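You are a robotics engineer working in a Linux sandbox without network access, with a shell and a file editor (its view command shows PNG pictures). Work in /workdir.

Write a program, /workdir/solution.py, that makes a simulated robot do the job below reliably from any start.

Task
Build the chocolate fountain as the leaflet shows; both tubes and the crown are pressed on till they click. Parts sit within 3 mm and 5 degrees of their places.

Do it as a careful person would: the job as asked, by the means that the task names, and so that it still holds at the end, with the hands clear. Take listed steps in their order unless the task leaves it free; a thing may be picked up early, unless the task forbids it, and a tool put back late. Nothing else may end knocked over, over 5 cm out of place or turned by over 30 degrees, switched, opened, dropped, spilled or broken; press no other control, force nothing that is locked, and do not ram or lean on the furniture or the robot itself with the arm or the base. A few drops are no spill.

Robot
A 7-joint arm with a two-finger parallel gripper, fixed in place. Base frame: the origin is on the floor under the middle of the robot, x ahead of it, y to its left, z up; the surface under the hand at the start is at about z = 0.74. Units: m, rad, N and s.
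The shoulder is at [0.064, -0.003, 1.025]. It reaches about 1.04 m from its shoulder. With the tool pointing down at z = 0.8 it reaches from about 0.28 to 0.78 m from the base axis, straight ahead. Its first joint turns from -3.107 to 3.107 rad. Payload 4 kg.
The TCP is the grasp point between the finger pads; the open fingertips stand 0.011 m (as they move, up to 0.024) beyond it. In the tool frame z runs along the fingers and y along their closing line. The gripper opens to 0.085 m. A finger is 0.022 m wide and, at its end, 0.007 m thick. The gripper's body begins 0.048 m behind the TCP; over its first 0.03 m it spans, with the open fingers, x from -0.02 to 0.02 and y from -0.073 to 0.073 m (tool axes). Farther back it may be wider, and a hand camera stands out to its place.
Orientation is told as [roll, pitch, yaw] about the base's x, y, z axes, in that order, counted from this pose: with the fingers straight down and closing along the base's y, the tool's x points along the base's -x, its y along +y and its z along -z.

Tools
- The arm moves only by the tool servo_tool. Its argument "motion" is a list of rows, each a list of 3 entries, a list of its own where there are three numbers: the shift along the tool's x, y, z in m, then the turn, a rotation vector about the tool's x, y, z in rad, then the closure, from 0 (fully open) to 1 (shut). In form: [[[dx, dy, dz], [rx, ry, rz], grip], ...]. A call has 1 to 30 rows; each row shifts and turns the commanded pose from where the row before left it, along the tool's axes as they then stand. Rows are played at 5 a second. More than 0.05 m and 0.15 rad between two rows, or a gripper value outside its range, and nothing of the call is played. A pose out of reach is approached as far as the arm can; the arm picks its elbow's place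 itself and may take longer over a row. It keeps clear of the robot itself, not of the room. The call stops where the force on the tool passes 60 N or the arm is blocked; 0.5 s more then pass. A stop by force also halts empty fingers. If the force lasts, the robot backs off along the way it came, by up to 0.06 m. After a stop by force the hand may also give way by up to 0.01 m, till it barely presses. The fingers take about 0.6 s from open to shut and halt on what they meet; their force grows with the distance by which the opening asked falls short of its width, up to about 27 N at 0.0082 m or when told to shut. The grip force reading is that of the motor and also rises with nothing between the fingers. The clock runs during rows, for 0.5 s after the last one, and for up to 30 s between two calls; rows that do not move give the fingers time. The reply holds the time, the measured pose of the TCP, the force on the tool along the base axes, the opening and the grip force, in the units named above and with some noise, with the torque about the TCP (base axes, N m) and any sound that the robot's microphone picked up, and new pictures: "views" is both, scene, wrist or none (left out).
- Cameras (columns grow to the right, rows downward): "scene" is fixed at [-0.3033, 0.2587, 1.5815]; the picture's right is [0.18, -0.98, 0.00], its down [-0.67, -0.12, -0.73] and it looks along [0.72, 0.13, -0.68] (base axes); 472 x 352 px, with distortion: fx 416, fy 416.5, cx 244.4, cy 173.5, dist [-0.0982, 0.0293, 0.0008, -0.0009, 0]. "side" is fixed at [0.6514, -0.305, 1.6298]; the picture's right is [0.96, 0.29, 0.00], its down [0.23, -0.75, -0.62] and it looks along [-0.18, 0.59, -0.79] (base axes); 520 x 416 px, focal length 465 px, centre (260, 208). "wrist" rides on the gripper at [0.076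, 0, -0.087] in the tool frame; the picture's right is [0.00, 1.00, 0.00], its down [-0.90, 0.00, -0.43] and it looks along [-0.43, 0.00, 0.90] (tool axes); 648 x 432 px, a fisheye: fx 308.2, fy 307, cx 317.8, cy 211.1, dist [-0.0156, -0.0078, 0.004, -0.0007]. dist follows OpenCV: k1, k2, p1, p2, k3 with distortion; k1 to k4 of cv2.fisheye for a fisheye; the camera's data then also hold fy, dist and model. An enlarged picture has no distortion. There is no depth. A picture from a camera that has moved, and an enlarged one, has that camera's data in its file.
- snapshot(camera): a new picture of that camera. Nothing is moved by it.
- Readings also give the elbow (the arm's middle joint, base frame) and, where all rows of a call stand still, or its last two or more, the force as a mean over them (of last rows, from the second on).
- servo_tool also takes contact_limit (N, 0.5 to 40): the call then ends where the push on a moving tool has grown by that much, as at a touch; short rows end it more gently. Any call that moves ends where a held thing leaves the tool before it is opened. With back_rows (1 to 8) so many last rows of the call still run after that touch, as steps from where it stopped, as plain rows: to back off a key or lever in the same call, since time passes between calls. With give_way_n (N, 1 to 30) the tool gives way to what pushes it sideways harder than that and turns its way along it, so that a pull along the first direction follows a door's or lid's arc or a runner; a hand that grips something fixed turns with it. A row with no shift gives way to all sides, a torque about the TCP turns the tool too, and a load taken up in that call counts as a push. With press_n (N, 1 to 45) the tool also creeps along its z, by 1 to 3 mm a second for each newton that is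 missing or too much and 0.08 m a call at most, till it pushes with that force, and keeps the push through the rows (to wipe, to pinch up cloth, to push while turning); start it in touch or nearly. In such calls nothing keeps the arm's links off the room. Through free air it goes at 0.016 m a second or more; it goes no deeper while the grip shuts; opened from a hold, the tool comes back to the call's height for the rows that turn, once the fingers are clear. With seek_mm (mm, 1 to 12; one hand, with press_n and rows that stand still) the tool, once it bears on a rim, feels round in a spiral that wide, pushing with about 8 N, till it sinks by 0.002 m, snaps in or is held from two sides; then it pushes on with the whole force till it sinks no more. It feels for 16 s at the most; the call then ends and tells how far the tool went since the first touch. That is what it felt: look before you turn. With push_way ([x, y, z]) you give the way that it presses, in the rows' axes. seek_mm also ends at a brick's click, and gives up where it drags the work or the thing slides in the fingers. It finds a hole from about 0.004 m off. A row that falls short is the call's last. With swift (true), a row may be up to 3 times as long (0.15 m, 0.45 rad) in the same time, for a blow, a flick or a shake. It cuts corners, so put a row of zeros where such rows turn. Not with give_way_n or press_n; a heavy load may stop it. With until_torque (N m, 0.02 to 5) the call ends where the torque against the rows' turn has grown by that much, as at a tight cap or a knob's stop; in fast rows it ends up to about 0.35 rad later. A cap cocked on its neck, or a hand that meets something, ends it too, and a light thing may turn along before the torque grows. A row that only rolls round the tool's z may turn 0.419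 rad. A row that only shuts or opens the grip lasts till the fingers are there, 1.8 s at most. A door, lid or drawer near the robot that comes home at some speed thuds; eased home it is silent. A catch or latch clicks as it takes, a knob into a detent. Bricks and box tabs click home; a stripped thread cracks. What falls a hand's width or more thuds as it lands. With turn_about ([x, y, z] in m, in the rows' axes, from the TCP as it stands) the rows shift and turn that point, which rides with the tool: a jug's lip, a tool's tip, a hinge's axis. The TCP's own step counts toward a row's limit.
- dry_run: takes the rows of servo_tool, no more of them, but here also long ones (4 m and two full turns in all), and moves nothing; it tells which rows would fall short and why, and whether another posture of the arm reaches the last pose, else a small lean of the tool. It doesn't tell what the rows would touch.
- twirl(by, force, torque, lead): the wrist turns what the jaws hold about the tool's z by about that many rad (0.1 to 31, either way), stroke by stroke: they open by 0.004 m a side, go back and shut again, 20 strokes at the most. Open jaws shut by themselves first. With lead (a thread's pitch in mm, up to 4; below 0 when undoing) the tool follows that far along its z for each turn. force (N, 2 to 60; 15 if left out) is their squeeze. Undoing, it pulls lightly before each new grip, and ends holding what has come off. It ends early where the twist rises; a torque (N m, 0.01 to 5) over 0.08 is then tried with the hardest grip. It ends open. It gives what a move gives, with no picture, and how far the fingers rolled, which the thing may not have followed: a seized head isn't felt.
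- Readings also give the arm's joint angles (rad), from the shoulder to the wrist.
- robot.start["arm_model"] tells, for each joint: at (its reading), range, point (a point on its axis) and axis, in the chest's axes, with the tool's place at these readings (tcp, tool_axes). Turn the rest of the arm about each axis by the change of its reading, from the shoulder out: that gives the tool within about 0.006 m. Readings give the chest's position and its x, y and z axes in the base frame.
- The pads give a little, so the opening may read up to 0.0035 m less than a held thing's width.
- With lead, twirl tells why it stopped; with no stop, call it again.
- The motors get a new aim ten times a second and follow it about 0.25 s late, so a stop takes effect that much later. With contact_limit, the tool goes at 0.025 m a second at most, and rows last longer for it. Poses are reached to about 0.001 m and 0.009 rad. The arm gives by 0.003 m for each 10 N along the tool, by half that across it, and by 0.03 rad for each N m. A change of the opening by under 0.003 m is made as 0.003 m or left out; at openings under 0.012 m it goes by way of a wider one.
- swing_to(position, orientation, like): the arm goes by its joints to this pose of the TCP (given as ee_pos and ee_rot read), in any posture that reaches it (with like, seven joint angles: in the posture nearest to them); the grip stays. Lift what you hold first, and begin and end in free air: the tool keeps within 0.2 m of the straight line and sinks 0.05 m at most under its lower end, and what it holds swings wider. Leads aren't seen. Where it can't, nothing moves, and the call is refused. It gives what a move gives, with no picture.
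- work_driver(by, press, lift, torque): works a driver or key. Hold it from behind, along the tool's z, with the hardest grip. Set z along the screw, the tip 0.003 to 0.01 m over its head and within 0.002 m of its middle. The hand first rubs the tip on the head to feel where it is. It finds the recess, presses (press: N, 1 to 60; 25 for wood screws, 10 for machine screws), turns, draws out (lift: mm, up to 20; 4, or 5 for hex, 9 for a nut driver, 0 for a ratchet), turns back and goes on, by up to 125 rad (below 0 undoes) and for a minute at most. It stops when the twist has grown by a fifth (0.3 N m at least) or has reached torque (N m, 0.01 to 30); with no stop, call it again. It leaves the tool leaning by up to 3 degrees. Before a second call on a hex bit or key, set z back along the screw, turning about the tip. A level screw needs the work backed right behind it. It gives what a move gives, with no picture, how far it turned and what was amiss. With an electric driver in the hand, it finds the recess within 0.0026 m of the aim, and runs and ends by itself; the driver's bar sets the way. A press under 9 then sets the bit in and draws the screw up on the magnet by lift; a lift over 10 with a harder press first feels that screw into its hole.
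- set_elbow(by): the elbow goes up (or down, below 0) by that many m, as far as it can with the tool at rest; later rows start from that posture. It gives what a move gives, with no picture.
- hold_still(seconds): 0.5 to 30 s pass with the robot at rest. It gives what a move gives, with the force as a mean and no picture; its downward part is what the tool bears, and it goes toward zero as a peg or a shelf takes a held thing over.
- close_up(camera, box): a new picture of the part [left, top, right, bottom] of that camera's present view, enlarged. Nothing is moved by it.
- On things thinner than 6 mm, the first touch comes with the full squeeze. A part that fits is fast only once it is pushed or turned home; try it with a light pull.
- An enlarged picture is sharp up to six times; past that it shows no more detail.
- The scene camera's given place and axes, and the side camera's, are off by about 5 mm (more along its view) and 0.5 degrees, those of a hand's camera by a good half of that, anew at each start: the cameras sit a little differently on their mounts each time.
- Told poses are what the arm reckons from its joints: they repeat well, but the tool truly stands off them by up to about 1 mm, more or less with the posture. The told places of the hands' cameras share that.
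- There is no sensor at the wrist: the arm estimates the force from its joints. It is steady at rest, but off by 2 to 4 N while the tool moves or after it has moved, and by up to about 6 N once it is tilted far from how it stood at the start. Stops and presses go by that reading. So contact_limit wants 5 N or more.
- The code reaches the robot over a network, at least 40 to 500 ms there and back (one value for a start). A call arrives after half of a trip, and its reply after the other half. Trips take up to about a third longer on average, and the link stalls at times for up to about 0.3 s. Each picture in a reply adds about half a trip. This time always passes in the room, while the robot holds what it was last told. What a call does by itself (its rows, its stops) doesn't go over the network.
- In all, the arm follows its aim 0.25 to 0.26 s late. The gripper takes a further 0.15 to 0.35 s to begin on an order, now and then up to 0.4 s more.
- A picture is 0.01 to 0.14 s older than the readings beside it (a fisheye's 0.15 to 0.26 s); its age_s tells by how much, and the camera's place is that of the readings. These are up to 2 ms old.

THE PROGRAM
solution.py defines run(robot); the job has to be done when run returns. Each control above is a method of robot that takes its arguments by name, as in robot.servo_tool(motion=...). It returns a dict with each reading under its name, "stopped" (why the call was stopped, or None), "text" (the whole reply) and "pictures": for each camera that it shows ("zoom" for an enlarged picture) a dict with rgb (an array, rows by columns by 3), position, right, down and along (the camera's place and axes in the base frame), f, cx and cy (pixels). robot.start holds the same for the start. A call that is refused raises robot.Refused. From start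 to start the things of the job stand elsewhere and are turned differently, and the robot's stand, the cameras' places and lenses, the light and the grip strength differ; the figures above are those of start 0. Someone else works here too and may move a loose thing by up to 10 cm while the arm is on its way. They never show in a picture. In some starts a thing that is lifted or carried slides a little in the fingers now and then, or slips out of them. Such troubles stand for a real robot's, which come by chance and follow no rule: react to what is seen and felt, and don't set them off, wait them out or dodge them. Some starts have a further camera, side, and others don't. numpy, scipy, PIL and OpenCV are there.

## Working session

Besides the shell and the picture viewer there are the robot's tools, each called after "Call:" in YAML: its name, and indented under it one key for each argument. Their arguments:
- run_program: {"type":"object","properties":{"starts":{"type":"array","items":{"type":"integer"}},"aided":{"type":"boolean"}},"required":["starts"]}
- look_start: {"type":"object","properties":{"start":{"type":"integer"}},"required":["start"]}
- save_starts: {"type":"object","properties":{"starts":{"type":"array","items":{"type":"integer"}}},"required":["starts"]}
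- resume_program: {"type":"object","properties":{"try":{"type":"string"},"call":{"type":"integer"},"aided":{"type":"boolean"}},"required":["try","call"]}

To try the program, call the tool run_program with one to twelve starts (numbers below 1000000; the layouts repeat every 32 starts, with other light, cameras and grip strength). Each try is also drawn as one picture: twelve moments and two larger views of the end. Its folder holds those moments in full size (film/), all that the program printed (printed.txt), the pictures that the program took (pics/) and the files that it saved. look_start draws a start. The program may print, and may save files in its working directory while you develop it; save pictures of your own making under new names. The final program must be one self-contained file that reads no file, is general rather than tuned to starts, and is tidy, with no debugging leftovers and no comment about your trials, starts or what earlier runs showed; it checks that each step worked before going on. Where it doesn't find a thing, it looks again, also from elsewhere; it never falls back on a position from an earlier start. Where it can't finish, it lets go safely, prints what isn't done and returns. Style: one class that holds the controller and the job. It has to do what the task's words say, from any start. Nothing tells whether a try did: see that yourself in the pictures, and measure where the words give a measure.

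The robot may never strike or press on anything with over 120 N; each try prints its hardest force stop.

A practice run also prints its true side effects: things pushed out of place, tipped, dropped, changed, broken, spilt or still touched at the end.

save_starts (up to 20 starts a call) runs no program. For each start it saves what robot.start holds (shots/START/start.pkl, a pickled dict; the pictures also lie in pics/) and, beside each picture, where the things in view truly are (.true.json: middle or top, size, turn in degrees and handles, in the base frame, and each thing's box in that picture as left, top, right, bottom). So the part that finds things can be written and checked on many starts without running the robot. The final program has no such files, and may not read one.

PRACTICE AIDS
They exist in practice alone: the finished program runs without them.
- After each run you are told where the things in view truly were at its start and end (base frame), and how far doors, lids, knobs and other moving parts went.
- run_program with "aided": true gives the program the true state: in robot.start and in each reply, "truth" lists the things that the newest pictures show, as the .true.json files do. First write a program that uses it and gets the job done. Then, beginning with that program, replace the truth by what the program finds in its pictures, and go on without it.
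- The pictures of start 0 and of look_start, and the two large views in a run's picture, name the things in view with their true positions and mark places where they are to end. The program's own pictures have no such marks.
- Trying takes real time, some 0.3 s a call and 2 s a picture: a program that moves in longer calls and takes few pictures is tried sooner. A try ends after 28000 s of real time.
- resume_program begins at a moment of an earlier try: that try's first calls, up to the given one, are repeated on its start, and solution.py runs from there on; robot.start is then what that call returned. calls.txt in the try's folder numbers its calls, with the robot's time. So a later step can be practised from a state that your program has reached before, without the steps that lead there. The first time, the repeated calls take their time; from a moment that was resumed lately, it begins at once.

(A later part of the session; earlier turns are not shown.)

```bash
cd /workdir && sed -n 1,500p dev/p4_job.py
```

```text
# ---------------------------------------------------------------- grips

HAND_MARGINS = np.array([1, 2, 2, 1, 2, 2, 3, 6, 6, 6, 6]) * MM  # the least room for each box of the hand
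HAND_COMFORT = np.array([4, 6, 5, 4, 6, 5, 10, 25, 25, 25, 25]) * MM  # the further room that is worth having
GRIPS = [(0.016, 0.009, 0.0), (0.007, 0.009, 0.8), (0.007, 0.005, 1.6)]  # spare opening, depth past the axis, cost
SWING = np.array([0.8, 0.6, 1.0, 0.9, 1.2, 0.9, 2.2])  # the most that each joint turns in one swing
LOOKOUTS = [(0, 0.62), (-30, 0.55), (35, 0.55), (0, 0.36), (-22, 0.8), (32, 0.38), (-32, 0.38), (20, 0.78),
            (60, 0.55), (-60, 0.55)]  # bearing in degrees from the base's, and distance
FOUND = {RED: 0.35, CREAM: 0.35, WOOD: 0.5, None: 0.42}  # the share of its edges by which a part is known, by tint
STILL_THERE = 0.22  # the share that is enough where the part is expected
HEAD_BEARING, HEAD_HEIGHT = 1.42, 1.395  # beyond this bearing, the forearm has to stay under the robot's head
WINDOW = 0.07  # how far round its middle an enlarged picture is searched for a fallen part
UNSEEN = 55 * DEG  # held at a greater lean, the auger's foot points out of the camera's sight
STANDOFF = 0.09
LIFT = 0.06
TOUCH = 7  # N
TUBE_PUSH, CROWN_PUSH = 40, 16  # N, at the most
SOCKET_PLAY = 10 * DEG  # how far the auger turns either way on its pin
ATTEMPTS = 12


def require(condition, trouble):
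    if not condition:
        raise RuntimeError(trouble)


def grip_pose(part, lean, depth):
    """The tool's pose in the part's frame, leaning from the part's axis, with the pads on the part's band."""
    low, high, width = np.array(part.band) * MM
    sin, cos = np.sin(lean), np.cos(lean)
    across = -0.008 * sin if high - low < 0.015 else 0.0
    room = (high - low) / 2 - (0.011 - abs(across)) * abs(sin)
    along = fingertip(width) - min(depth, room / max(cos, 0.01))
    return shift((low + high) / 2 * Z) @ turn(Y, -lean) @ turn(X, np.pi) @ shift([-across, 0, -along])


def seat_pose(part, base):
    return base @ shift(part.seat * MM * Z)


def upright(pose):
    return pose[2, 2] > 0.9


class FountainBuilder:
    """Finds the parts, then takes them one by one and seats them on the base."""

    def __init__(self, robot):
        self.robot = robot
        self.read(robot.start)
        model = robot.start['arm_model']
        points = np.array(model['point'] + [model['tcp']]) @ robot.start['chest axes'] + robot.start['chest position']
        self.shoulder = np.r_[points[0, :2], points[1, 2]]
        self.links = norm(np.diff(points[[1, 3, 5, 7]], axis=0))
        self.limits = np.array(model['range'])
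        self.lens = make_view(robot.start['pictures']['wrist'], np.eye(4))
        self.camera = inv(self.tool) @ self.lens.pose
        self.mount = np.eye(4)
        self.aim = self.tool
        self.closure = 0.0
        self.heading = self.bearing(self.tool[:3, 3])
        self.things = {part.name: part for part in (BASE, STAND, LEAFLET, *STEPS)}
        self.places = {}
        self.last_seen = {}
        self.unvisited = []
        self.surveys = 0
        self.strictness = 1.0
        self.vacated = []
        self.built = []
        self.held = None
        self.grip = None
        self.origin = None
        self.opening = 0.0
        self.snaps = 0
        self.pops = 0
        self.pin_yaw = None
        self.auger_is_loose = False

    # ------------------------------------------------------------ moving

    def read(self, reply):
        self.reply = reply
        self.tool = (shift(reply['ee_pos']) @ turn(Rotation.from_euler('xyz', reply['ee_rot']).as_rotvec())
                     @ turn(Y, np.pi))
        self.joints = np.array(reply['joint angles'])
        self.gap = reply['finger_gap']
        return reply

    def listen(self, reply):
        """Counts the joints that click home and those that come loose again."""
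        self.snaps += str(reply.get('heard')).count('snap')
        self.pops += str(reply.get('heard')).count('pop')
        return reply

    def act(self, control, **arguments):
        """Runs one control and notices if the held part has left the fingers."""
        reply = self.read(self.listen(control(**arguments)))
        if self.held and reply['stopped']:
            self.read(self.listen(self.robot.hold_still(seconds=0.5)))
        if self.held and self.gap < self.held.band[2] * MM * 0.6:
            part, self.held, self.aim = self.held, None, self.tool
            self.lose(part, self.tool[:3, 3])
            raise RuntimeError(f'the {part.name} slipped out of the fingers')
        return reply

    def pause(self, seconds=0.5):
        return self.act(self.robot.hold_still, seconds=seconds)

    def set_gap(self, gap):
        self.closure = float(np.clip(1 - gap / 0.085, 0, 1))
        self.act(self.robot.servo_tool, motion=[[[0, 0, 0], [0, 0, 0], self.closure]] * 4)

    def glide(self, target, step=0.015, **options):
        """Moves the tool straight to the target; tells whether it got there without a stop."""
        way = inv(self.aim) @ target
        count = int(max(norm(way[:3, 3]) / step, norm(rotvec(way)) / 0.08)) + 1
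        twist = rotvec(way) / count
        rows = [[(way[:3, 3] @ turn(twist, index)[:3, :3] / count).tolist(), twist.tolist(), self.closure]
                for index in range(count)]
        for first in range(0, count, 30):
            stopped = self.act(self.robot.servo_tool, motion=rows[first:first + 30], **options)['stopped']
            self.aim = self.tool if stopped else target
            if stopped:
                return False
        return True

    def nudge(self, way, step=0.015, **options):
        return self.glide(shift(way) @ self.aim, step, **options)

    def settle_at(self, target, focus=0 * Z):
        """Takes out what is left of the way to a target close by, as measured at a point of the tool frame."""
        for _ in range(5):
            miss = carry(target, focus[None])[0] - carry(self.tool, focus[None])[0]
            if norm(rotvec(inv(self.tool) @ target)) > 0.014:
                self.glide(target @ inv(self.tool) @ self.aim, step=0.004)
            elif norm(miss * [1, 1, 0.5]) > 0.45 * MM:
                self.nudge(0.7 * miss, step=0.004)
            else:
                return

    def bearing(self, point):
        return np.arctan2(point[1] - self.shoulder[1], point[0] - self.shoulder[0])

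    def forward(self, joints):
        """Tool poses for joint angles."""
        pose = shift(self.shoulder)
        for index, axis in enumerate((Z, Y, -Z, Y, -Z, Y, -Z)):
            pose = pose @ turn(axis, joints[..., index])
            if index % 2:
                pose = pose @ shift(self.links[index // 2] * Z)
        return pose @ turn(Z, np.pi)

    def inverse(self, tools):
        """Joint angles, elbow up, for tool poses."""
        upper, lower, hand = self.links
        wrist = tools[..., :3, 3] - hand * tools[..., :3, 2] - self.shoulder
        elbow = np.arccos(np.clip((norm(wrist) ** 2 - upper ** 2 - lower ** 2) / (2 * upper * lower), -1, 1))
        swing = np.arctan2(wrist[..., 1], wrist[..., 0])
        lift = (np.arctan2(norm(wrist[..., :2]), wrist[..., 2])
                - np.arctan2(lower * np.sin(elbow), upper + lower * np.cos(elbow)))
        rest = turn(Y, -lift - elbow) @ turn(Z, -swing) @ tools
        return np.stack([swing, lift, 0 * lift, elbow, -np.arctan2(rest[..., 1, 2], rest[..., 0, 2]),
                         np.arccos(np.clip(rest[..., 2, 2], -1, 1)), np.arctan2(rest[..., 2, 1], rest[..., 2, 0])], -1)

    def meets_head(self, joints):
        forearm = (self.shoulder[2] + self.links[0] * np.cos(joints[..., 1])
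                   + self.links[1] / 2 * np.cos(joints[..., 1] + joints[..., 3]))
        return (joints[..., 0] > HEAD_BEARING) & (forearm > HEAD_HEIGHT)

    def strain(self, paths):
        """How awkward each path of tool poses is for the arm; infinite where it cannot follow."""
        joints = self.inverse(paths)
        slack = np.minimum(joints - self.limits[:, 0], self.limits[:, 1] - joints)
        slack[..., 1::2] = np.minimum(slack[..., 1::2], joints[..., 1::2] - [-0.4, 0.25, 0.1])
        slack = slack.min(axis=(-1, -2))
        jump = np.abs(np.diff(joints, axis=-2, prepend=joints[..., :1, :])).max(axis=(-1, -2))
        cost = 4 * np.maximum(0.4 - slack, 0) + 0.1 * np.abs(joints[..., [4, 6]]).max(axis=-2).sum(axis=-1) + 0.5 * jump
        return np.where((slack > 0.08) & (jump < 1.0) & ~self.meets_head(joints).any(axis=-1), cost, np.inf)

    def obstacles(self, without=()):
        clouds = [carry(pose, self.things[name].cloud) for name, pose in self.places.items() if name not in without]
        return np.vstack([PEDESTAL + self.shoulder, *clouds])

    def room(self, tool, gap, points, load=None):
        """The distance from each box of the hand, and from a load (part, grip), to the table and the points."""
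        boxes = hand_boxes(gap)
        near = carry(inv(tool), points[norm(points - tool[:3, 3] + 0.1 * tool[:3, 2]) < 0.3])
        outside = np.maximum(np.maximum(boxes[:, :1] - near, near - boxes[:, 1:]), 0)
        room = np.minimum(np.sqrt((outside ** 2).sum(axis=-1).min(axis=1, initial=1)),
                          (boxes * tool[2, :3]).min(axis=1).sum(axis=1) + tool[2, 3] - TABLE)
        if load:
            part, grip = load
            near = carry(inv(grip), near)
            outside = [norm(near[:, :2]) - part.radius, np.abs(near[:, 2] - part.height / 2) - part.height / 2]
            room = np.r_[room, min(np.hypot(*np.maximum(outside, 0)).min(initial=1),
                                   clearance(part, tool @ grip))]
        return room

    def crowding(self, path, gap, points):
        """How close the hand comes to things along a path; infinite where it would touch."""
        room = np.ones(len(HAND_MARGINS))
        for tool in path:
            room = np.minimum(room, self.room(tool, gap, points) - HAND_MARGINS)
            if room.min() < 0:
                return np.inf
        return 0.5 * ((1 - np.minimum(room / HAND_COMFORT, 1)) ** 2).sum()

    def easiest(self, paths, gap, points):
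        """The cost and index of the best of several paths."""
        strain = self.strain(paths)
        best = np.inf, None
        for index in np.argsort(strain):
            if strain[index] >= best[0]:
                break
            best = min(best, (strain[index] + self.crowding(paths[index], gap, points), index), key=lambda b: b[0])
        return best

    def route(self, goal):
        """Postures that lead to the goal posture with the arm raised over what is in the way, if there are any."""
        points, load, start = self.obstacles(), self.load(), self.joints
        margins = [0.7 * self.room(self.forward(end), self.gap, points, load).min() for end in (start, goal)]
        raised = 0.12 * np.eye(7)[1]
        for first, second in sorted(np.ndindex(7, 7), key=lambda pair: max(pair) + sum(pair)):
            corners = [start, start - first * raised, goal - second * raised, goal]
            if (first and self.meets_head(corners[1])) or (second and self.meets_head(corners[2])):
                continue
            tools = self.forward(np.vstack([np.linspace(a, b, 2 + int(np.abs(b - a).max() / 0.05))
                                            for a, b in zip(corners, corners[1:])]))
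            needed = np.min([margin + 0.25 * norm(tools[:, :3, 3] - end[:3, 3])
                             for margin, end in zip(margins, tools[[0, -1]])], axis=0, initial=0.035)
            if all(self.room(tool, self.gap, points, load).min() >= need for tool, need in zip(tools, needed)):
                return [a + (b - a) * share for a, b in zip(corners, corners[1:])
                        for share in np.linspace(0, 1, 1 + int(np.ceil((np.abs(b - a) / SWING).max())))[1:]]
        return None

    def travel(self, target):
        """Swings through free air to the target, rising first where there is no other way."""
        goal = self.inverse(target)
        stops = self.route(goal)
        while stops is None:
            require(self.tool[2, 3] < TABLE + 0.36 and self.nudge(0.07 * Z), 'there is no free way for the arm')
            stops = self.route(goal)
        for joints in stops[:-1]:
            self.swing(self.forward(joints), joints)
        self.swing(target, goal)
        self.pause()

    def swing(self, target, joints):
        """Swings by the joints to the target, or steers the tool along that way where the swing is refused."""
        angles = Rotation.from_matrix((target @ turn(Y, np.pi))[:3, :3]).as_euler('xyz')
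        try:
            arrived = not self.act(self.robot.swing_to, position=target[:3, 3].tolist(),
                                   orientation=angles.tolist(), like=joints.tolist())['stopped']
            self.aim = target if arrived else self.tool
        except self.robot.Refused:
            way = self.forward(np.linspace(self.joints, joints, 2 + int(np.abs(joints - self.joints).max() / 0.3)))
            arrived = all(self.glide(pose, step=0.03) for pose in [*way[1:-1], target])
        require(arrived, 'the arm was stopped on its way')

    # ------------------------------------------------------------ seeing

    def view_from(self, tool):
        return SimpleNamespace(**{**vars(self.lens), 'pose': tool @ self.camera @ self.mount})

    def blinds(self):
        """The hand and its load as convex clouds."""
        clouds = list(box_corners(hand_boxes(self.gap)[:7]))
        if self.held:
            clouds.append(carry(self.grip, self.held.cloud))
        return [carry(self.tool, cloud) for cloud in clouds]

    def snapshot(self):
        """The hand camera's view, with a mask of what the hand and its load leave open."""
        view = make_view(self.listen(self.robot.snapshot(camera='wrist'))['pictures']['wrist'], self.mount)
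        view.open = open_area(view, self.blinds())
        return view

    def zoom(self, points):
        """An enlarged picture of the points."""
        view = self.view_from(self.tool)
        pixels = project(view, points)
        low, high = pixels.min(axis=0), pixels.max(axis=0)
        half = np.clip((high - low).max() / 2, 54, 200)
        centre = np.clip((low + high) / 2, half, view.size - half)
        box = np.rint([*(centre - half), *(centre + half)]).astype(int).tolist()
        return make_view(self.listen(self.robot.close_up(camera='wrist', box=box))['pictures']['zoom'], self.mount)

    def zoom_on(self, part, pose, margin=0.015):
        cloud = carry(pose, part.cloud)
        return self.zoom(np.vstack([cloud + margin * way for way in (X, -X, Y, -Y)]))

    def visible(self, view, tool, part, pose):
        """The part's edges that are in the picture and hidden neither by the hand, its load nor the fountain."""
        eye = view.pose[:3, 3]
        points, directions = outline(part, pose, eye)
        keep = in_frame(view, project(view, points))
        keep &= ~behind(hand_boxes(self.gap)[:8], carry(inv(tool), points), carry(inv(tool), eye[None])[0])
        others = [(self.held, tool @ self.grip)] if self.held else []
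        if BASE.name in self.places and part is not self.held and norm((self.places[BASE.name] - pose)[:2, 3]) < 0.12:
            others += [(other, self.places[other.name]) for other in (BASE, *self.built)]
        raised = points + 0.002 * (eye - points) / norm(eye - points)[:, None]
        for other, place in others:
            if other is not part:
                keep &= ~covered(other, carry(inv(place), raised), carry(inv(place), eye[None])[0])
        return points[keep], directions[keep]

    def fit(self, view, part, pose, play, pivot=None):
        return match(view, lambda moved: self.visible(view, self.tool, part, moved), pose,
                     middle(part, pose) if pivot is None else pivot, play)

    def fit_freely(self, view, part, pose, eye, doubt):
        """Fits a part that may lie any way, and whose distance from the eye is unsure by the doubt."""
        sight = middle(part, pose) - eye
        play = [freedom(2, 2, 2, 4, 4, frame=pose), np.r_[doubt * sight / norm(sight), 0 * Z]]
        if part.flight:
            play.append(np.r_[pose[:3, 2] * part.flight[3] * MM / 9, pose[:3, 2] * 40 * DEG])
        return self.fit(view, part, pose, np.vstack(play))

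    def fit_twins(self, view, part, pose, eye, doubt):
        """The best free fit from the pose or, if clearly better, from one of its twins."""
        fits = [self.fit_freely(view, part, twin, eye, doubt) for twin in twins(part, pose)]
        return max(fits, key=lambda fit: merit(fit) * (1.08 if fit is fits[0] else 1))

    def fit_at_rest(self, view, part, pose, reach=5.0):
        """Fits a part that rests near the pose, on the table or on something else."""
        if part is AUGER or not is_resting(part, pose):
            return self.fit_twins(view, part, pose, view.pose[:3, 3], 0.003)
        lying = abs(pose[2, 2]) < 0.9
        return self.fit(view, part, on_table(part, pose), freedom(reach, reach, 1.5, yaw=8 * (lying or part is STAND)))

    def identify(self, view, place, tint):
        """The loose part of this colour that fits best where the place is seen, with its fit."""
        sight = (place - view.pose[:3, 3]) / (place[2] - view.pose[2, 3]) * (tint is not None)
        fits = []
        for part in (BASE, STAND, *STEPS):
            if part.tint == tint and part not in self.built:
                for tilt in plain_tilts(part):
                    spot = place + sight * (middle(part, resting(part, place, tilt))[2] - place[2])
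                    yaws = range(0, 360, 20) if np.sin(tilt) > 0.5 else range(0, 90, 15) if part is STAND else [0]
                    fits += [(part, self.fit_at_rest(view, part, resting(part, spot, tilt, yaw * DEG), 7.0))
                             for yaw in yaws]
        return max(fits, key=lambda entry: merit(entry[1]))

    def missing(self):
        """The things to be looked for on the table; the auger is found with its stand."""
        return [part for part in (BASE, STAND, *STEPS)
                if part.name not in self.places and all(part is not other for other in (AUGER, self.held, *self.built))]

    def taken(self, view, place):
        """Whether the place, as seen in the view, lies on a thing that is known."""
        spot = project(view, place)
        for name, pose in self.places.items():
            if cv2.pointPolygonTest(silhouette(view, carry(pose, self.things[name].cloud)), spot.tolist(), False) > 0:
                return True
        return False

    def is_near(self, place):
        """Whether a place is within the arm's reach and near enough to the base to hold one of its parts."""
        base = self.places.get(BASE.name, shift(place))
        return 0.22 < norm(place[:2]) < 1.1 and norm(place[:2] - base[:2, 3]) < 0.75

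    def search(self, view):
        """Looks closely at whatever hints at a missing part in the present view."""
        if LEAFLET.name not in self.places:
            found = self.fit(view, LEAFLET, leaflet_pose(view), freedom(15, 15, 2, yaw=4))
            if found.score > 0.5 and found.count > 40:
                self.note(LEAFLET, found.pose)
        tried = []
        for wanted in self.missing():
            begun = wanted is BASE and self.built
            places = [place for place in (hints(view, BASIN, BASE_TOP) if begun else hints(view, wanted))
                      if self.is_near(place) and not self.taken(view, place)]
            for place in places[:5]:
                if wanted.name in self.places or self.taken(view, place) or any(
                        tint == wanted.tint and norm(project(view, place) - pixel) < 8 for tint, pixel in tried):
                    continue
                if begun:
                    self.note(BASE, shift(place))
                    self.check_fountain(FOUND[RED] * self.strictness)
                elif wanted.tint or self.identify(view, place, None)[1].score > 0.28:
                    tried.append((wanted.tint, project(view, place)))
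                    close = self.zoom(place + circle(max(wanted.radius, 0.065) + 0.02, 0, 12))
                    part, found = self.identify(close, place, wanted.tint)
                    if found.score > FOUND[part.tint] * self.strictness:
                        self.note(part, found.pose)

    def note(self, part, pose):
        """Records where a part is; the fountain moves with its base, and the auger with its stand."""
        if part is BASE:
            pose = shift([*pose[:2, 3], TABLE]) @ turn(Z, self.pin_yaw or 0.0)
            self.places.update({other.name: seat_pose(other, pose) for other in self.built})
            self.heading = self.bearing(pose[:3, 3])
        if part is STAND and not self.auger_is_loose:
            self.places[AUGER.name] = pose @ shift(0.008 * Z)
        self.places[part.name] = pose

    def lose(self, part, place):
        self.last_seen[part.name] = place
        self.unvisited.append(place)

    def forget(self, part):
        """Records that a part is not where it was."""
        self.lose(part, middle(part, self.places.pop(part.name)))
        if part is BASE:
            self.pin_yaw = None
        for thing in self.built if part is BASE else [AUGER] if part is STAND and not self.auger_is_loose else []:
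            self.places.pop(thing.name, None)

    def viewpoint(self, place, height):
        """A tool pose, if any, from which the place shows beyond the fingers and what they hold."""
        ahead = (22 if self.held else 9) * DEG + np.arctan2(self.camera[0, 2], self.camera[2, 2])
        spot = shift([*place[:2], TABLE]) @ turn(Z, self.bearing(place))
        options = [(lean * DEG, up) for lean in (22, 10, 34, 0, 46, -12) for up in (0, 0.05, -0.05, 0.1, -0.1, 0.15)]
        tools = np.array([spot @ shift((height + up) * (Z - np.tan(lean + ahead) * X)) @ turn(Y, -lean)
                          @ turn(X, np.pi) @ shift(-self.camera[:3, 3]) for lean, up in options])
        costs = self.strain(tools[:, None]) + [abs(lean - 22 * DEG) + 6 * abs(up) for lean, up in options]
        points = self.obstacles()
        return next((tool for tool in tools[np.argsort(costs)[:np.isfinite(costs).sum()]]
                     if self.room(tool, self.gap, points, self.load()).min() > 0.04), None)

    def overlook(self, place, height=0.42):
        tool = self.viewpoint(place, height)
        require(tool is not None, 'there is no room to look from')
        self.travel(tool)

    def look_for_missing(self, place):
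        if self.missing() and self.bearing(place) < 2.0 and self.viewpoint(place, 0.5) is not None:
            self.overlook(place, 0.5)
            self.search(self.snapshot())

    def survey(self):
        """Looks over the table, first where something has gone missing, till every part is found."""
        if self.missing() and not self.held:
            self.set_gap(0)
        skew = 10 * np.sin(2.4 * self.surveys)
        self.surveys += 1
        while self.unvisited:
            self.look_for_missing(self.unvisited.pop())
        for angle, distance in LOOKOUTS:
            angle = self.heading + (angle + skew) * DEG
            self.look_for_missing(self.shoulder + distance * np.array([np.cos(angle), np.sin(angle), 0]))

    def sift(self, view):
        """The view without the edges of the hand and of the things that are known."""
        leaflet = [carry(pose, LEAFLET.cloud) for name, pose in self.places.items() if name == LEAFLET.name]
        view.open = open_area(view, self.blinds() + leaflet)
        for name, pose in self.places.items():
            blot_out(view, *self.visible(view, self.tool, self.things[name], pose))
        view.tensor *= view.open[..., None]
        return view

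    def guesses(self, part, spot):
        """Fits of the part, lying any way and at any likely height, in an enlarged picture round a spot of the table."""
        size, eye = np.hypot(part.radius, part.height / 2), self.view_from(self.tool).pose[:3, 3]
        view = self.sift(self.zoom(spot + circle(WINDOW + size, 0, 12)))
        points, votes = self.obstacles(), []
        for height in np.arange(TABLE + 0.013, self.clear_height(), 0.025):
            here = spot + (eye - spot) * (height - spot[2]) / (eye[2] - spot[2])
            if height - size < points[norm((points - here)[:, :2]) < WINDOW + size, 2].max(initial=TABLE):
                votes += best_shifts(view, part, here, WINDOW)
        poses = [pose for _, pose in sorted(votes, key=lambda vote: -vote[0])[:200] if clearance(part, pose) > -0.016]
        fits = sorted((self.fit_freely(view, part, pose, eye, 0.01) for pose in poses[:32]), key=merit, reverse=True)
        return [self.fit_twins(view, part, fit.pose, eye, 0.006) for fit in fits[:5]]

    def is_borne(self, part, pose):
        """Whether a part in this pose lies on the table or against another thing."""
        apart = norm(self.obstacles()[:, None] - carry(pose, part.cloud)[::3]).min()
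        return -0.006 < clearance(part, pose) and min(apart - 0.006, clearance(part, pose)) < 0.006

    def confirm(self, part, fits):
        """Looks from the side at fits that lie close together; gives the merit and the pose of those that hold."""
        eye, spot = fits[0].eye, middle(part, fits[0].pose)
        tool = self.viewpoint(spot + 0.1 * np.cross(Z, spot / norm(spot)), spot[2] - TABLE + 0.3)
        if tool is None:
            return
        self.travel(tool)
        view = self.sift(self.zoom_on(part, fits[0].pose, 0.03))
        for fit in fits[:5]:
            again = self.fit_twins(view, part, fit.pose, eye, 0.008)
            if self.is_borne(part, again.pose):
                yield (merit(fit) + merit(again)) / 2, again.pose

    def search_fallen(self, part):
        """Looks round where it was last seen for a part that may lie any way, also on other things."""
        self.set_gap(0)
        place = np.r_[self.last_seen[part.name][:2], TABLE] + circle(0.03, 0, 5)[self.surveys % 5]
        self.overlook(0.92 * place, 0.48)
        spots = [place, *(place + circle(1.7 * WINDOW, 0, 7))]
        spots += [spot for spot in hints(self.snapshot(), part)
                  if self.is_near(spot) and norm((spot - place)[:2]) > 2 * WINDOW][:3]
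        groups = []
        for fit in sorted((fit for spot in spots for fit in self.guesses(part, spot)), key=merit, reverse=True):
            near = [group for group in groups if norm(middle(part, group[0].pose) - middle(part, fit.pose)) < 0.04]
            near[0].append(fit) if near else groups.append([fit])
        score, pose = max((find for group in groups[:3] for find in self.confirm(part, group)),
                          key=lambda find: find[0], default=(0, None))
        if score > FOUND[None] * self.strictness:
            self.note(part, pose)
```

```bash
cd /workdir && sed -n 500,1000p dev/p4_job.py
```

```text
            self.note(part, pose)

    def find(self, *parts):
        """Makes sure that the places of these parts are known."""
        if self.unvisited or any(part.name not in self.places for part in parts):
            self.survey()
        for part in parts:
            if part.name not in self.places and part.name in self.last_seen and part is not BASE:
                self.search_fallen(part)
            if part.name not in self.places:
                self.strictness = max(0.9 * self.strictness, 0.7)
                raise RuntimeError(f'the {part.name} is nowhere to be seen')

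    def calibrate(self):
        """Works out how the camera really sits on the hand by looking at the base with the wrist turned."""
        self.find(BASE)
        top = self.places[BASE.name][:3, 3] + BASE_TOP * Z
        looks = [(0.2, -1.5), (0.1, -2.0), (0.1, 0.0), (0.1, 2.0), (0.2, 1.5)]
        paths = np.array([[shift(top) @ turn(Z, self.bearing(top)) @ turn(Y, -lean) @ turn(X, np.pi)
                           @ shift(-distance * Z) @ turn(Z, spin) for distance, spin in looks]
                          for lean in np.array([0, 8, -8, 16, 24, 32]) * DEG])
        cameras, spots = [], []
        for tool in paths[np.argmax(np.isfinite(self.strain(paths[:, :, None]).sum(axis=1)))]:
            self.travel(tool)
            view = self.zoom_on(BASE, self.places[BASE.name])
            found = self.fit(view, BASE, self.places[BASE.name], freedom(7, 7, 5))
            if found.score < STILL_THERE:
                self.forget(BASE)
                raise RuntimeError('the base is no longer where it was')
            cameras.append(view.pose @ inv(self.mount))
            spots.append(carry(cameras[-1] @ inv(view.pose) @ found.pose, BASE_TOP * Z[None])[0])
        mount, top, miss = solve_mount(cameras, spots, TABLE + BASE_TOP)
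        require(miss < 2 * MM, 'the looks at the base do not agree')
        self.mount = mount
        self.note(BASE, shift(top))

    def find_pin(self):
        """Measures how the square pin is turned."""
        if not self.held:
            self.set_gap(0.085)
        yaws = []
        for height, aside in ((0.28, 0.0), (0.31, 0.02), (0.31, -0.02), (0.34, 0.0)):
            self.overlook(self.places[BASE.name][:3, 3] + aside * Y, height + 0.12 * bool(self.held))
            require(self.check_fountain(), 'the fountain is no longer where it was')
            base = self.places[BASE.name]
            view = self.zoom(carry(base, PIN.cloud))
            found = max((self.fit(view, PIN, base @ turn(Z, yaw * DEG), freedom(1, 1, 1, yaw=8))
                         for yaw in range(0, 90, 10)), key=lambda fit: fit.score)
            yaw = np.exp(4j * np.arctan2(found.pose[1, 0], found.pose[0, 0]))
            agreeing = [other for other in yaws if abs(np.angle(yaw / other)) < 4 * 3 * DEG]
            if agreeing:
                self.pin_yaw = np.angle(yaw + agreeing[0]) / 4
                return self.note(BASE, base)
            yaws.append(yaw)
        raise RuntimeError('the turn of the pin cannot be made out')

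    def fountain_edges(self, view, tool, base):
        edges = [self.visible(view, tool, part, seat_pose(part, base))
                 for part in (BASE, *self.built) if part is not AUGER]
        return tuple(np.vstack(column) for column in zip(*edges))

    def fit_fountain(self):
        """Fits all that is built so far in an enlarged picture; None where too little of it shows."""
        base = self.places[BASE.name]
        points = self.fountain_edges(self.view_from(self.tool), self.tool, base)[0]
        if len(points) < 60:
            return None
        view = self.zoom(np.vstack([points + 0.012 * way for way in (X, -X, Y, -Y)]))
        return match(view, lambda moved: self.fountain_edges(view, self.tool, moved), base, base[:3, 3],
                     freedom(4, 4, 1))

    def check_fountain(self, least=STILL_THERE):
        """Measures the fountain's place anew from where the camera is; tells whether it was there."""
        found = self.fit_fountain()
        if found and found.score > least:
            self.note(BASE, found.pose)
        else:
            self.forget(BASE)
        return BASE.name in self.places

    def measure(self, part):
        """Measures a loose part's pose anew from where the camera is."""
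        in_stand = part is AUGER and not self.auger_is_loose
        thing = STAND if in_stand else part
        view = self.zoom(np.vstack([carry(self.places[one.name], one.cloud) + 0.015 * way
                                    for one in (part, thing) for way in (X, -X, Y, -Y)]))
        found = self.fit_at_rest(view, thing, self.places[thing.name])
        if found.score > STILL_THERE:
            self.note(thing, found.pose)
            if not in_stand:
                return found.pose
            found = max((self.fit(view, AUGER, self.places[AUGER.name] @ turn(Z, spin * DEG),
                                  freedom(1, 1, 1, 0.7, 0.7)) for spin in range(0, 360, 90)), key=lambda fit: fit.score)
            if found.score > STILL_THERE:
                self.note(AUGER, found.pose)
                return found.pose
            thing, self.auger_is_loose = AUGER, True
        self.forget(thing)
        raise RuntimeError(f'the {thing.name} is no longer where it was')

    def locate(self, part):
        """Makes sure that the part, and the things around it, are where they are thought to be."""
        self.find(BASE, part)
        self.overlook(middle(part, self.places[part.name]))
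        view = self.snapshot()
        for thing in (STAND, *STEPS):
            pose = self.places.get(thing.name)
            if pose is None or thing in self.built or (thing is AUGER and not self.auger_is_loose):
                continue
            found = self.fit_at_rest(view, thing, pose)
            whole = len(outline(thing, pose, view.pose[:3, 3])[0])
            if found.count < 0.6 * whole or norm(pose[:2, 3] - view.pose[:2, 3]) > 0.35:
                continue
            if found.score < FOUND[thing.tint] or thing is AUGER or not is_resting(thing, pose):
                found = self.fit_at_rest(self.zoom_on(thing, pose), thing, pose)
            if found.score > STILL_THERE:
                self.note(thing, found.pose)
            else:
                self.forget(thing)
        self.search(view)
        self.find(BASE, part)

    def check_grip(self, gain=1.2, pitches=(0, -8, 8, -16, 16)):
        """Measures how the held part sits in the fingers; tells whether the picture agrees.

        The earlier measure stands unless one fits better by the gain.
        """
        part, pose = self.held, self.tool @ self.grip
        view = self.zoom_on(part, pose, 0.012)
        pivot = carry(pose, np.mean(part.band[:2]) * MM * Z[None])[0]
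        still = self.fit(view, part, pose, freedom(0.03, 0.03, 0.03, frame=self.tool))
        if still.count < 80:
            return True
        play = freedom(3, 0.5, 3, 0.5, 3, 0.5, frame=self.tool)
        for trials in (pitches, range(-56, 57, 8)):
            found = max((self.fit(view, part, twisted(pose, np.r_[0 * Z, pitch * DEG * self.tool[:3, 1]], pivot),
                                  play, pivot) for pitch in trials), key=merit)
            if max(found.score, still.score) > 0.3:
                break
        if found.score > max(STILL_THERE, still.score * gain):
            self.grip = inv(self.tool) @ found.pose
        return max(found.score, still.score) > STILL_THERE

    # ------------------------------------------------------------ planning

    def load(self):
        return (self.held, self.grip) if self.held else None

    def clear_height(self):
        """The height at which a part's foot passes over the fountain."""
        return TABLE + max(part.seat * MM + part.height for part in (BASE, *self.built)) + 0.04

    def rise(self, part, pose):
        """How far a part has to be lifted from the pose to come free."""
        return max(self.clear_height() - pose[2, 3], 0.03) if clearance(part, pose) > 0.05 else LIFT

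    def seats(self, part):
        """The poses that the part may have in the fountain."""
        return seat_pose(part, self.places[BASE.name]) @ turn(Z, np.arange(0, 360, 90 if part is AUGER else 10) * DEG)

    def parkings(self, part, pose):
        """Resting poses like this one, turned every way, at the free places that the wide parts have left."""
        points, pose = self.obstacles([part.name]), nearest_rest(part, pose)
        reach = np.hypot(part.radius, part.height / 2) + 0.015
        return [np.array([on_table(part, shift(spot) @ turn(Z, yaw) @ shift(-middle(part, pose)) @ pose)
                          for yaw in np.arange(0, 360, 10) * DEG])
                for spot in self.vacated if norm(points[:, :2] - spot[:2]).min() > reach]

    def plan_put(self, part, grip, gap, goals):
        """The cost of putting the part at one of the goals with this grip, and the best of them."""
        tools = goals @ inv(grip)
        paths = np.stack([shift(self.rise(part, goals[0]) * Z) @ tools, shift(0.04 * Z) @ tools, tools,
                          tools @ shift(-STANDOFF / 2 * Z), tools @ shift(-STANDOFF * Z)], axis=1)
        cost, index = self.easiest(paths, gap, self.obstacles([part.name]))
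        return cost, None if index is None else goals[index]

    def plan_take(self, part, pose, goals):
        """The best grip (the part's pose in the tool frame) and opening for moving the part to a goal, if any."""
        standing = abs(pose[2, 2]) > 0.9
        level = 0.0 if standing else np.arctan2(pose[2, 1], pose[2, 0])
        spins = turn(Z, level + np.arange(0, 360, 10) * DEG)
        options = [(lean, style) for lean in np.arange(-175, 180, 5) * DEG for style in GRIPS]
        holds = np.vstack([spins @ grip_pose(part, lean, style[1]) for lean, style in options])
        tools = pose @ holds
        paths = np.stack([tools, tools @ shift(-STANDOFF / 2 * Z), shift(self.rise(part, pose) * Z) @ tools,
                          tools @ shift(-STANDOFF * Z)], axis=1)
        costs = self.strain(paths) + np.repeat([1.5 * abs(lean) + 0.3 * (lean < 0 and standing) + style[2]
                                                + 3 * (lean > UNSEEN and part is AUGER) for lean, style in options],
                                               len(spins))
        costs += 3 * np.abs(tools[:, 2, 1]) + 0.9 * np.arccos(np.clip(-tools[:, 2, 2], -1, 1)) * (not upright(pose))
        costs[(tools[:, 2, 2] > -0.4 * (clearance(part, pose) < 0.05)) | (np.abs(tools[:, 2, 1]) > 0.55)] = np.inf
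        points = np.vstack([self.obstacles([part.name]), carry(pose, part.cloud)])
        all_round = upright(goals[0]) and part is not AUGER
        best, choice, putting = np.inf, None, {}
        for index in np.argsort(costs):
            if costs[index] >= best - 0.2:
                break
            gap = part.band[2] * MM + options[index // len(spins)][1][0]
            key = index // len(spins) if all_round else index
            if np.isfinite(putting.get(key, 0)):
                cost = costs[index] + self.crowding(paths[index], gap, points)
                if cost < best and key not in putting:
                    putting[key] = self.plan_put(part, inv(holds[index]), gap, goals)[0]
                if cost + putting.get(key, 0) < best:
                    best, choice = cost + putting[key], (inv(holds[index]), gap)
        return choice

    # ------------------------------------------------------------ handling

    def take(self, part, grip, gap):
        """Grips the part and lifts it."""
        planned = self.places[part.name]
        self.travel(planned @ inv(grip) @ shift(-STANDOFF * Z))
        self.opening = gap
        self.set_gap(gap)
        for back in (0.04, 0.0, None):
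            pose = self.measure(part)
            require(norm(middle(part, pose) - middle(part, planned)) < 0.015
                    and pose[:3, 2] @ planned[:3, 2] > np.cos(15 * DEG), f'the {part.name} has shifted')
            tool = shortest_move(part, planned, pose) @ planned @ inv(grip)
            if back is not None:
                require(self.glide(tool @ shift(-back * Z), step=0.005, contact_limit=TOUCH + 1),
                        f'the hand met something on its way to the {part.name}')
            if back == 0:
                self.settle_at(tool)
        require(norm((tool - self.tool)[:3, 3]) < 0.004, f'the {part.name} has shifted')
        self.set_gap(0)
        if abs(self.gap - part.band[2] * MM) > 0.004:
            self.forget(part if part is not AUGER or self.auger_is_loose else STAND)
            raise RuntimeError(f'the fingers did not close on the {part.name}')
        self.held, self.grip, self.origin = part, inv(self.tool) @ pose, self.places.pop(part.name)
        self.auger_is_loose |= part is AUGER
        if part.radius > 0.045 and clearance(part, pose) < 0.02:
            self.vacated.append(middle(part, pose))
        self.nudge(self.rise(part, pose) * Z, step=0.01)
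        self.check_grip(gain=1.0)

    def height_over(self, goal):
        return (self.tool @ self.grip)[2, 3] - goal[2, 3]

    def line_up(self, goal, height):
        """The tool pose that holds the part at this height over the goal."""
        return shift(height * Z) @ goal @ inv(self.grip)

    def look_past_load(self, hover):
        """Measures the fountain's place from as near to the hover pose as the load does not hide it."""
        part = BASIN if self.built else BASE
        place = self.places[part.name]
        offsets = sorted(0.04 * (np.array(list(np.ndindex(11, 11, 3))) - [5, 5, 0]), key=norm)
        points = self.obstacles()
        for tool in shift(offsets) @ hover:
            if np.isfinite(self.strain(tool[None])):
                edges = self.visible(self.view_from(tool), tool, part, place)[0]
                if ((norm(edges[:, :2] - place[:2, 3]) > 0.055).sum() > 90
                        and self.room(tool, self.gap, points, self.load()).min() > 0.03):
                    self.travel(tool)
                    break
        else:
            self.overlook(place[:3, 3])
        require(self.check_fountain(), 'the fountain is no longer where it was')

    def bring_over_fountain(self, part):
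        """Holds the part over its seat, clear of the fountain; gives the pose that it is to have there."""
        self.find(BASE)
        if part is AUGER and self.pin_yaw is None:
            self.find_pin()
        goal = self.plan_put(part, self.grip, self.opening, self.seats(part))[1]
        if goal is None:
            self.put_down()
            raise RuntimeError(f'the {part.name} cannot be seated with this grip')
        hover = self.rise(part, goal)
        self.look_past_load(self.line_up(goal, hover))
        goal[:2, 3] = self.places[BASE.name][:2, 3]
        self.check_grip()
        if norm((self.line_up(goal, hover) - self.tool)[:3, 3]) > 0.015:
            self.travel(self.line_up(goal, hover))
            self.check_grip()
        self.glide(self.line_up(goal, hover), step=0.005)
        return goal

    def sink(self, goal, height):
        """Lowers the held part straight down to this height over the goal; tells whether nothing held it up."""
        for limit in (TOUCH, TOUCH + 3):
            if self.nudge((height - self.height_over(goal)) * Z, step=0.003, contact_limit=limit):
                return True
            if self.height_over(goal) < max(height, 0) + 0.004:
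                break
        return False

    def pass_gate(self, part, goal, gate):
        """Leads the held part into the close fit that begins at this height, feeling around for it if need be."""
        trials = [np.eye(4)] + list(shift(circle(1.8 * MM, 0, 6)[[0, 3, 1, 4, 2, 5]]))
        if part is AUGER:
            trials[1:1] = turn(Z, np.array([10, -10, 20, -20, 30, -30, 40, -40]) * DEG)
        depth = 0.01 if part is AUGER else 0.006
        for trial in trials:
            require(self.glide(self.line_up(goal @ trial, gate + 0.005), step=0.005, contact_limit=TOUCH),
                    f'the {part.name} caught on the fountain')
            require(self.check_grip(pitches=(0,)), f'the {part.name} sits askew in the fingers')
            self.settle_at(self.line_up(goal @ trial, gate + 0.005), self.grip[:3, 3])
            slack = 3 * MM if self.sink(goal, gate - depth) else MM
            if self.height_over(goal) < gate - depth + slack:
                return goal @ turn(rotvec(trial))
            self.nudge((gate + 0.005 - self.height_over(goal)) * Z, step=0.003)
            if trial is trials[0]:
                found = self.fit_fountain()
                require(not found or found.score > STILL_THERE, 'the fountain does not seem to be where it was')
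        raise RuntimeError(f'the {part.name} caught on the fountain')

    def seat(self, part):
        """Brings the held part over the fountain, lowers it onto its seat and lets go of it."""
        goal = self.bring_over_fountain(part)
        snaps = self.snaps
        for gate in part.gates:
            goal = self.pass_gate(part, goal, gate * MM)
        if part is CROWN:
            self.press_home(part, CROWN_PUSH, 0.009)
        if part is not CROWN or self.snaps == snaps:
            require(not self.sink(goal, -0.012), f'the {part.name} met no seat')
        require(self.height_over(goal) < 0.006, f'the {part.name} caught on the fountain')
        if part is AUGER:
            self.centre_auger(goal)
        elif part.clicks and part is not CROWN:
            self.press_home(part, TUBE_PUSH)
            self.grip = inv(self.tool) @ goal
            require(self.snaps > snaps, f'the {part.name} did not click')
        self.let_go(goal)

    def centre_auger(self, goal):
        """Turns the auger gently till its socket bears on the pin, and back to the middle of its play."""
        for angle in (2 * SOCKET_PLAY, -SOCKET_PLAY):
            self.glide(twisted(self.aim, np.r_[np.zeros(3), angle * Z], goal[:3, 3]), step=0.005)

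    def loose_joints(self):
        """How many joints of what is built, and of the part in the hand, are not fast."""
        return max(sum(part.clicks for part in (*self.built, self.held) if part) - self.snaps + self.pops, 0)

    def press_home(self, part, hardest, deepest=0.008):
        """Pushes down, a little harder each time, till all joints have clicked or the fingers slide."""
        push, height = self.reply['ft_force'][2], self.tool[2, 3]
        step = 0.0007 if part is CROWN else 0.002
        for _ in range(25):
            if not self.loose_joints() or self.reply['ft_force'][2] - push > hardest or height - self.tool[2, 3] > deepest:
                break
            self.nudge(-step * Z, step=0.001)

    def ease_off(self):
        if self.tool[2, 3] - self.aim[2, 3] > 0.0015:
            self.nudge((self.tool[2, 3] - self.aim[2, 3]) * Z, step=0.003)

    def let_go(self, pose):
        """Eases off, opens the fingers and draws the hand back from the part, which is now at the pose."""
        self.ease_off()
        self.places[self.held.name] = pose
        self.held = None
        self.set_gap(self.opening)
        self.glide(self.aim @ shift(-STANDOFF * Z), step=0.01)

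    def press_on(self, part, gap, height, hardest):
        """Presses on a part of the fountain with the fingertips, which meet it at this height over its foot."""
        self.find(BASE)
        hold = shift((height + fingertip(gap)) * Z) @ turn(X, np.pi)
        above = shift((self.clear_height() - TABLE - part.seat * MM - height) * Z)
        tools = self.seats(part) @ hold
        strain = self.strain(np.stack([tools, above @ tools], axis=1))
        require(np.isfinite(strain.min()), f'the {part.name} cannot be reached')
        self.travel(above @ tools[strain.argmin()])
        self.opening = gap
        self.set_gap(gap)
        require(self.check_fountain(), 'the fountain is no longer where it was')
        tool = self.seats(part)[strain.argmin()] @ hold
        require(self.glide(shift(0.008 * Z) @ tool, step=0.005, contact_limit=TOUCH), 'the hand met the fountain')
        self.settle_at(shift(0.008 * Z) @ tool)
        require(not self.nudge(-0.022 * Z, step=0.003, contact_limit=TOUCH), f'the fingers missed the {part.name}')
        self.press_home(part, hardest)
        self.ease_off()
        self.nudge((above @ tool - self.aim)[2, 3] * Z, step=0.005)

    def secure(self):
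        """Presses again where a click is missing: on the small tier for the tubes, and on the crown's rim."""
        for part, gap, height, hardest in ((SMALL_TIER, 0.062, 0.01, 30), (CROWN, 0.043, 0.024, CROWN_PUSH)) * 2:
            if part in self.built and self.loose_joints():
                self.press_on(part, gap, height, hardest)
        require(not self.loose_joints(), 'a joint has not clicked')

    def put_down(self, goals=None):
        """Sets the held part down on the table: at one of the goals, else on a free place or where it was."""
        part = self.held
        choices = [goals] if goals is not None else self.parkings(part, self.origin)
        if goals is None and clearance(part, self.origin) < 0.02:
            choices = [self.origin[None]] + choices
        plans = [self.plan_put(part, self.grip, self.opening, choice) for choice in choices]
        goal = next((goal for _, goal in plans if goal is not None), None)
        require(goal is not None, f'there is no place to put the {part.name} down')
        self.travel(self.line_up(goal, LIFT))
        self.check_grip()
        self.glide(self.line_up(goal, 0.02), step=0.005, contact_limit=TOUCH)
        self.sink(goal, -0.006)
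        require(self.height_over(goal) < 0.006, f'something is in the way of the {part.name}')
        self.let_go(goal)

    def move_closer(self, part):
        """Moves a part that no grip would bring to its seat to a place from where one does."""
        pose = self.places[part.name]
        for goals in self.parkings(part, pose):
            for first in range(0, len(goals), 6):
                plan = (self.plan_take(part, goals[first + 1], self.seats(part))
                        and self.plan_take(part, pose, goals[first:first + 3]))
                if plan:
                    self.take(part, *plan)
                    return self.put_down(goals[first:first + 3])
        raise RuntimeError(f'the {part.name} cannot be reached')

    def draw_back(self):
        """Takes the hand out from among the things: straight up with a load, else backwards with the fingers open."""
        if self.held:
            self.nudge(max(self.clear_height() - (self.tool @ self.grip)[2, 3], 0) * Z, step=0.008)
        elif self.tool[2, 3] < self.clear_height() + 0.06:
            self.set_gap(max(self.opening, self.gap))
            self.glide(self.aim @ shift(-STANDOFF * Z), step=0.01)

    # ------------------------------------------------------------ the job

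    def is_seated(self, part):
        """Whether the present view shows the part on its seat; records it if it shows it somewhere close by."""
        seat = self.places.get(part.name, self.seats(part)[0])
        view = self.zoom_on(part, seat)
        found = max((self.fit(view, part, seat @ turn(Z, spin * DEG), freedom(1.5, 1.5, 3, 1.5, 1.5))
                     for spin in range(0, 360, 90 if part is AUGER else 360)), key=lambda fit: fit.score)
        off = middle(part, found.pose) - middle(part, self.seats(part)[0])
        return found.score > STILL_THERE and np.abs(off).max() < 0.003 and found.pose[2, 2] > np.cos(4 * DEG)

    def check_seated(self, part):
        """Looks at the part that was just let go, from elsewhere too if need be."""
        for height, aside in ((None, 0), (0.26, 0.05), (0.3, -0.08)):
            if height:
                self.overlook(self.places[BASE.name][:3, 3] + aside * Y, part.seat * MM + part.height + height)
                require(self.check_fountain(), 'the fountain is no longer where it was')
            if self.is_seated(part):
                return self.built.append(part)
        raise RuntimeError(f'the {part.name} does not sit right')

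    def add(self, part):
        """Does one step of the leaflet."""
        if not self.held:
            if part is AUGER and self.pin_yaw is None:
                self.find(BASE)
                self.find_pin()
            self.locate(part)
            plan = self.plan_take(part, self.places[part.name], self.seats(part))
            if not plan:
                self.move_closer(part)
                self.locate(part)
                plan = self.plan_take(part, self.places[part.name], self.seats(part))
                require(plan, f'the {part.name} cannot be reached')
            self.take(part, *plan)
        self.seat(part)
        self.check_seated(part)

    def insist(self, step, *arguments):
        """Runs a step, drawing back and starting it anew after a mishap; tells whether it got done."""
        self.strictness = 1.0
        for attempt in range(ATTEMPTS):
            try:
                if attempt:
                    self.draw_back()
                if self.held and attempt % 3 == 2:
                    self.put_down()
                step(*arguments)
                return True
            except (RuntimeError, self.robot.Refused) as trouble:
                print(f'Mishap: {trouble}.')
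        return False

    def withdraw(self):
        """Frees the hand and takes it well above the table."""
        if self.held:
            self.draw_back()
            self.put_down()
        self.nudge(max(TABLE + 0.36 - self.tool[2, 3], 0) * Z, step=0.02)

    def build(self):
        self.withdraw()
        if self.insist(self.calibrate):
            for part in STEPS:
                if not self.insist(self.add, part):
                    break
                if part in (SMALL_TIER, CROWN):
                    self.insist(self.secure)
        self.insist(self.withdraw)
        undone = [f'the {part.name} is not in place' for part in STEPS if part not in self.built]
        undone += ['a joint has not clicked'] * bool(self.loose_joints())
        print(f"Not done: {', '.join(undone)}." if undone else 'The fountain is built.')


def run(robot):
    FountainBuilder(robot).build()
```

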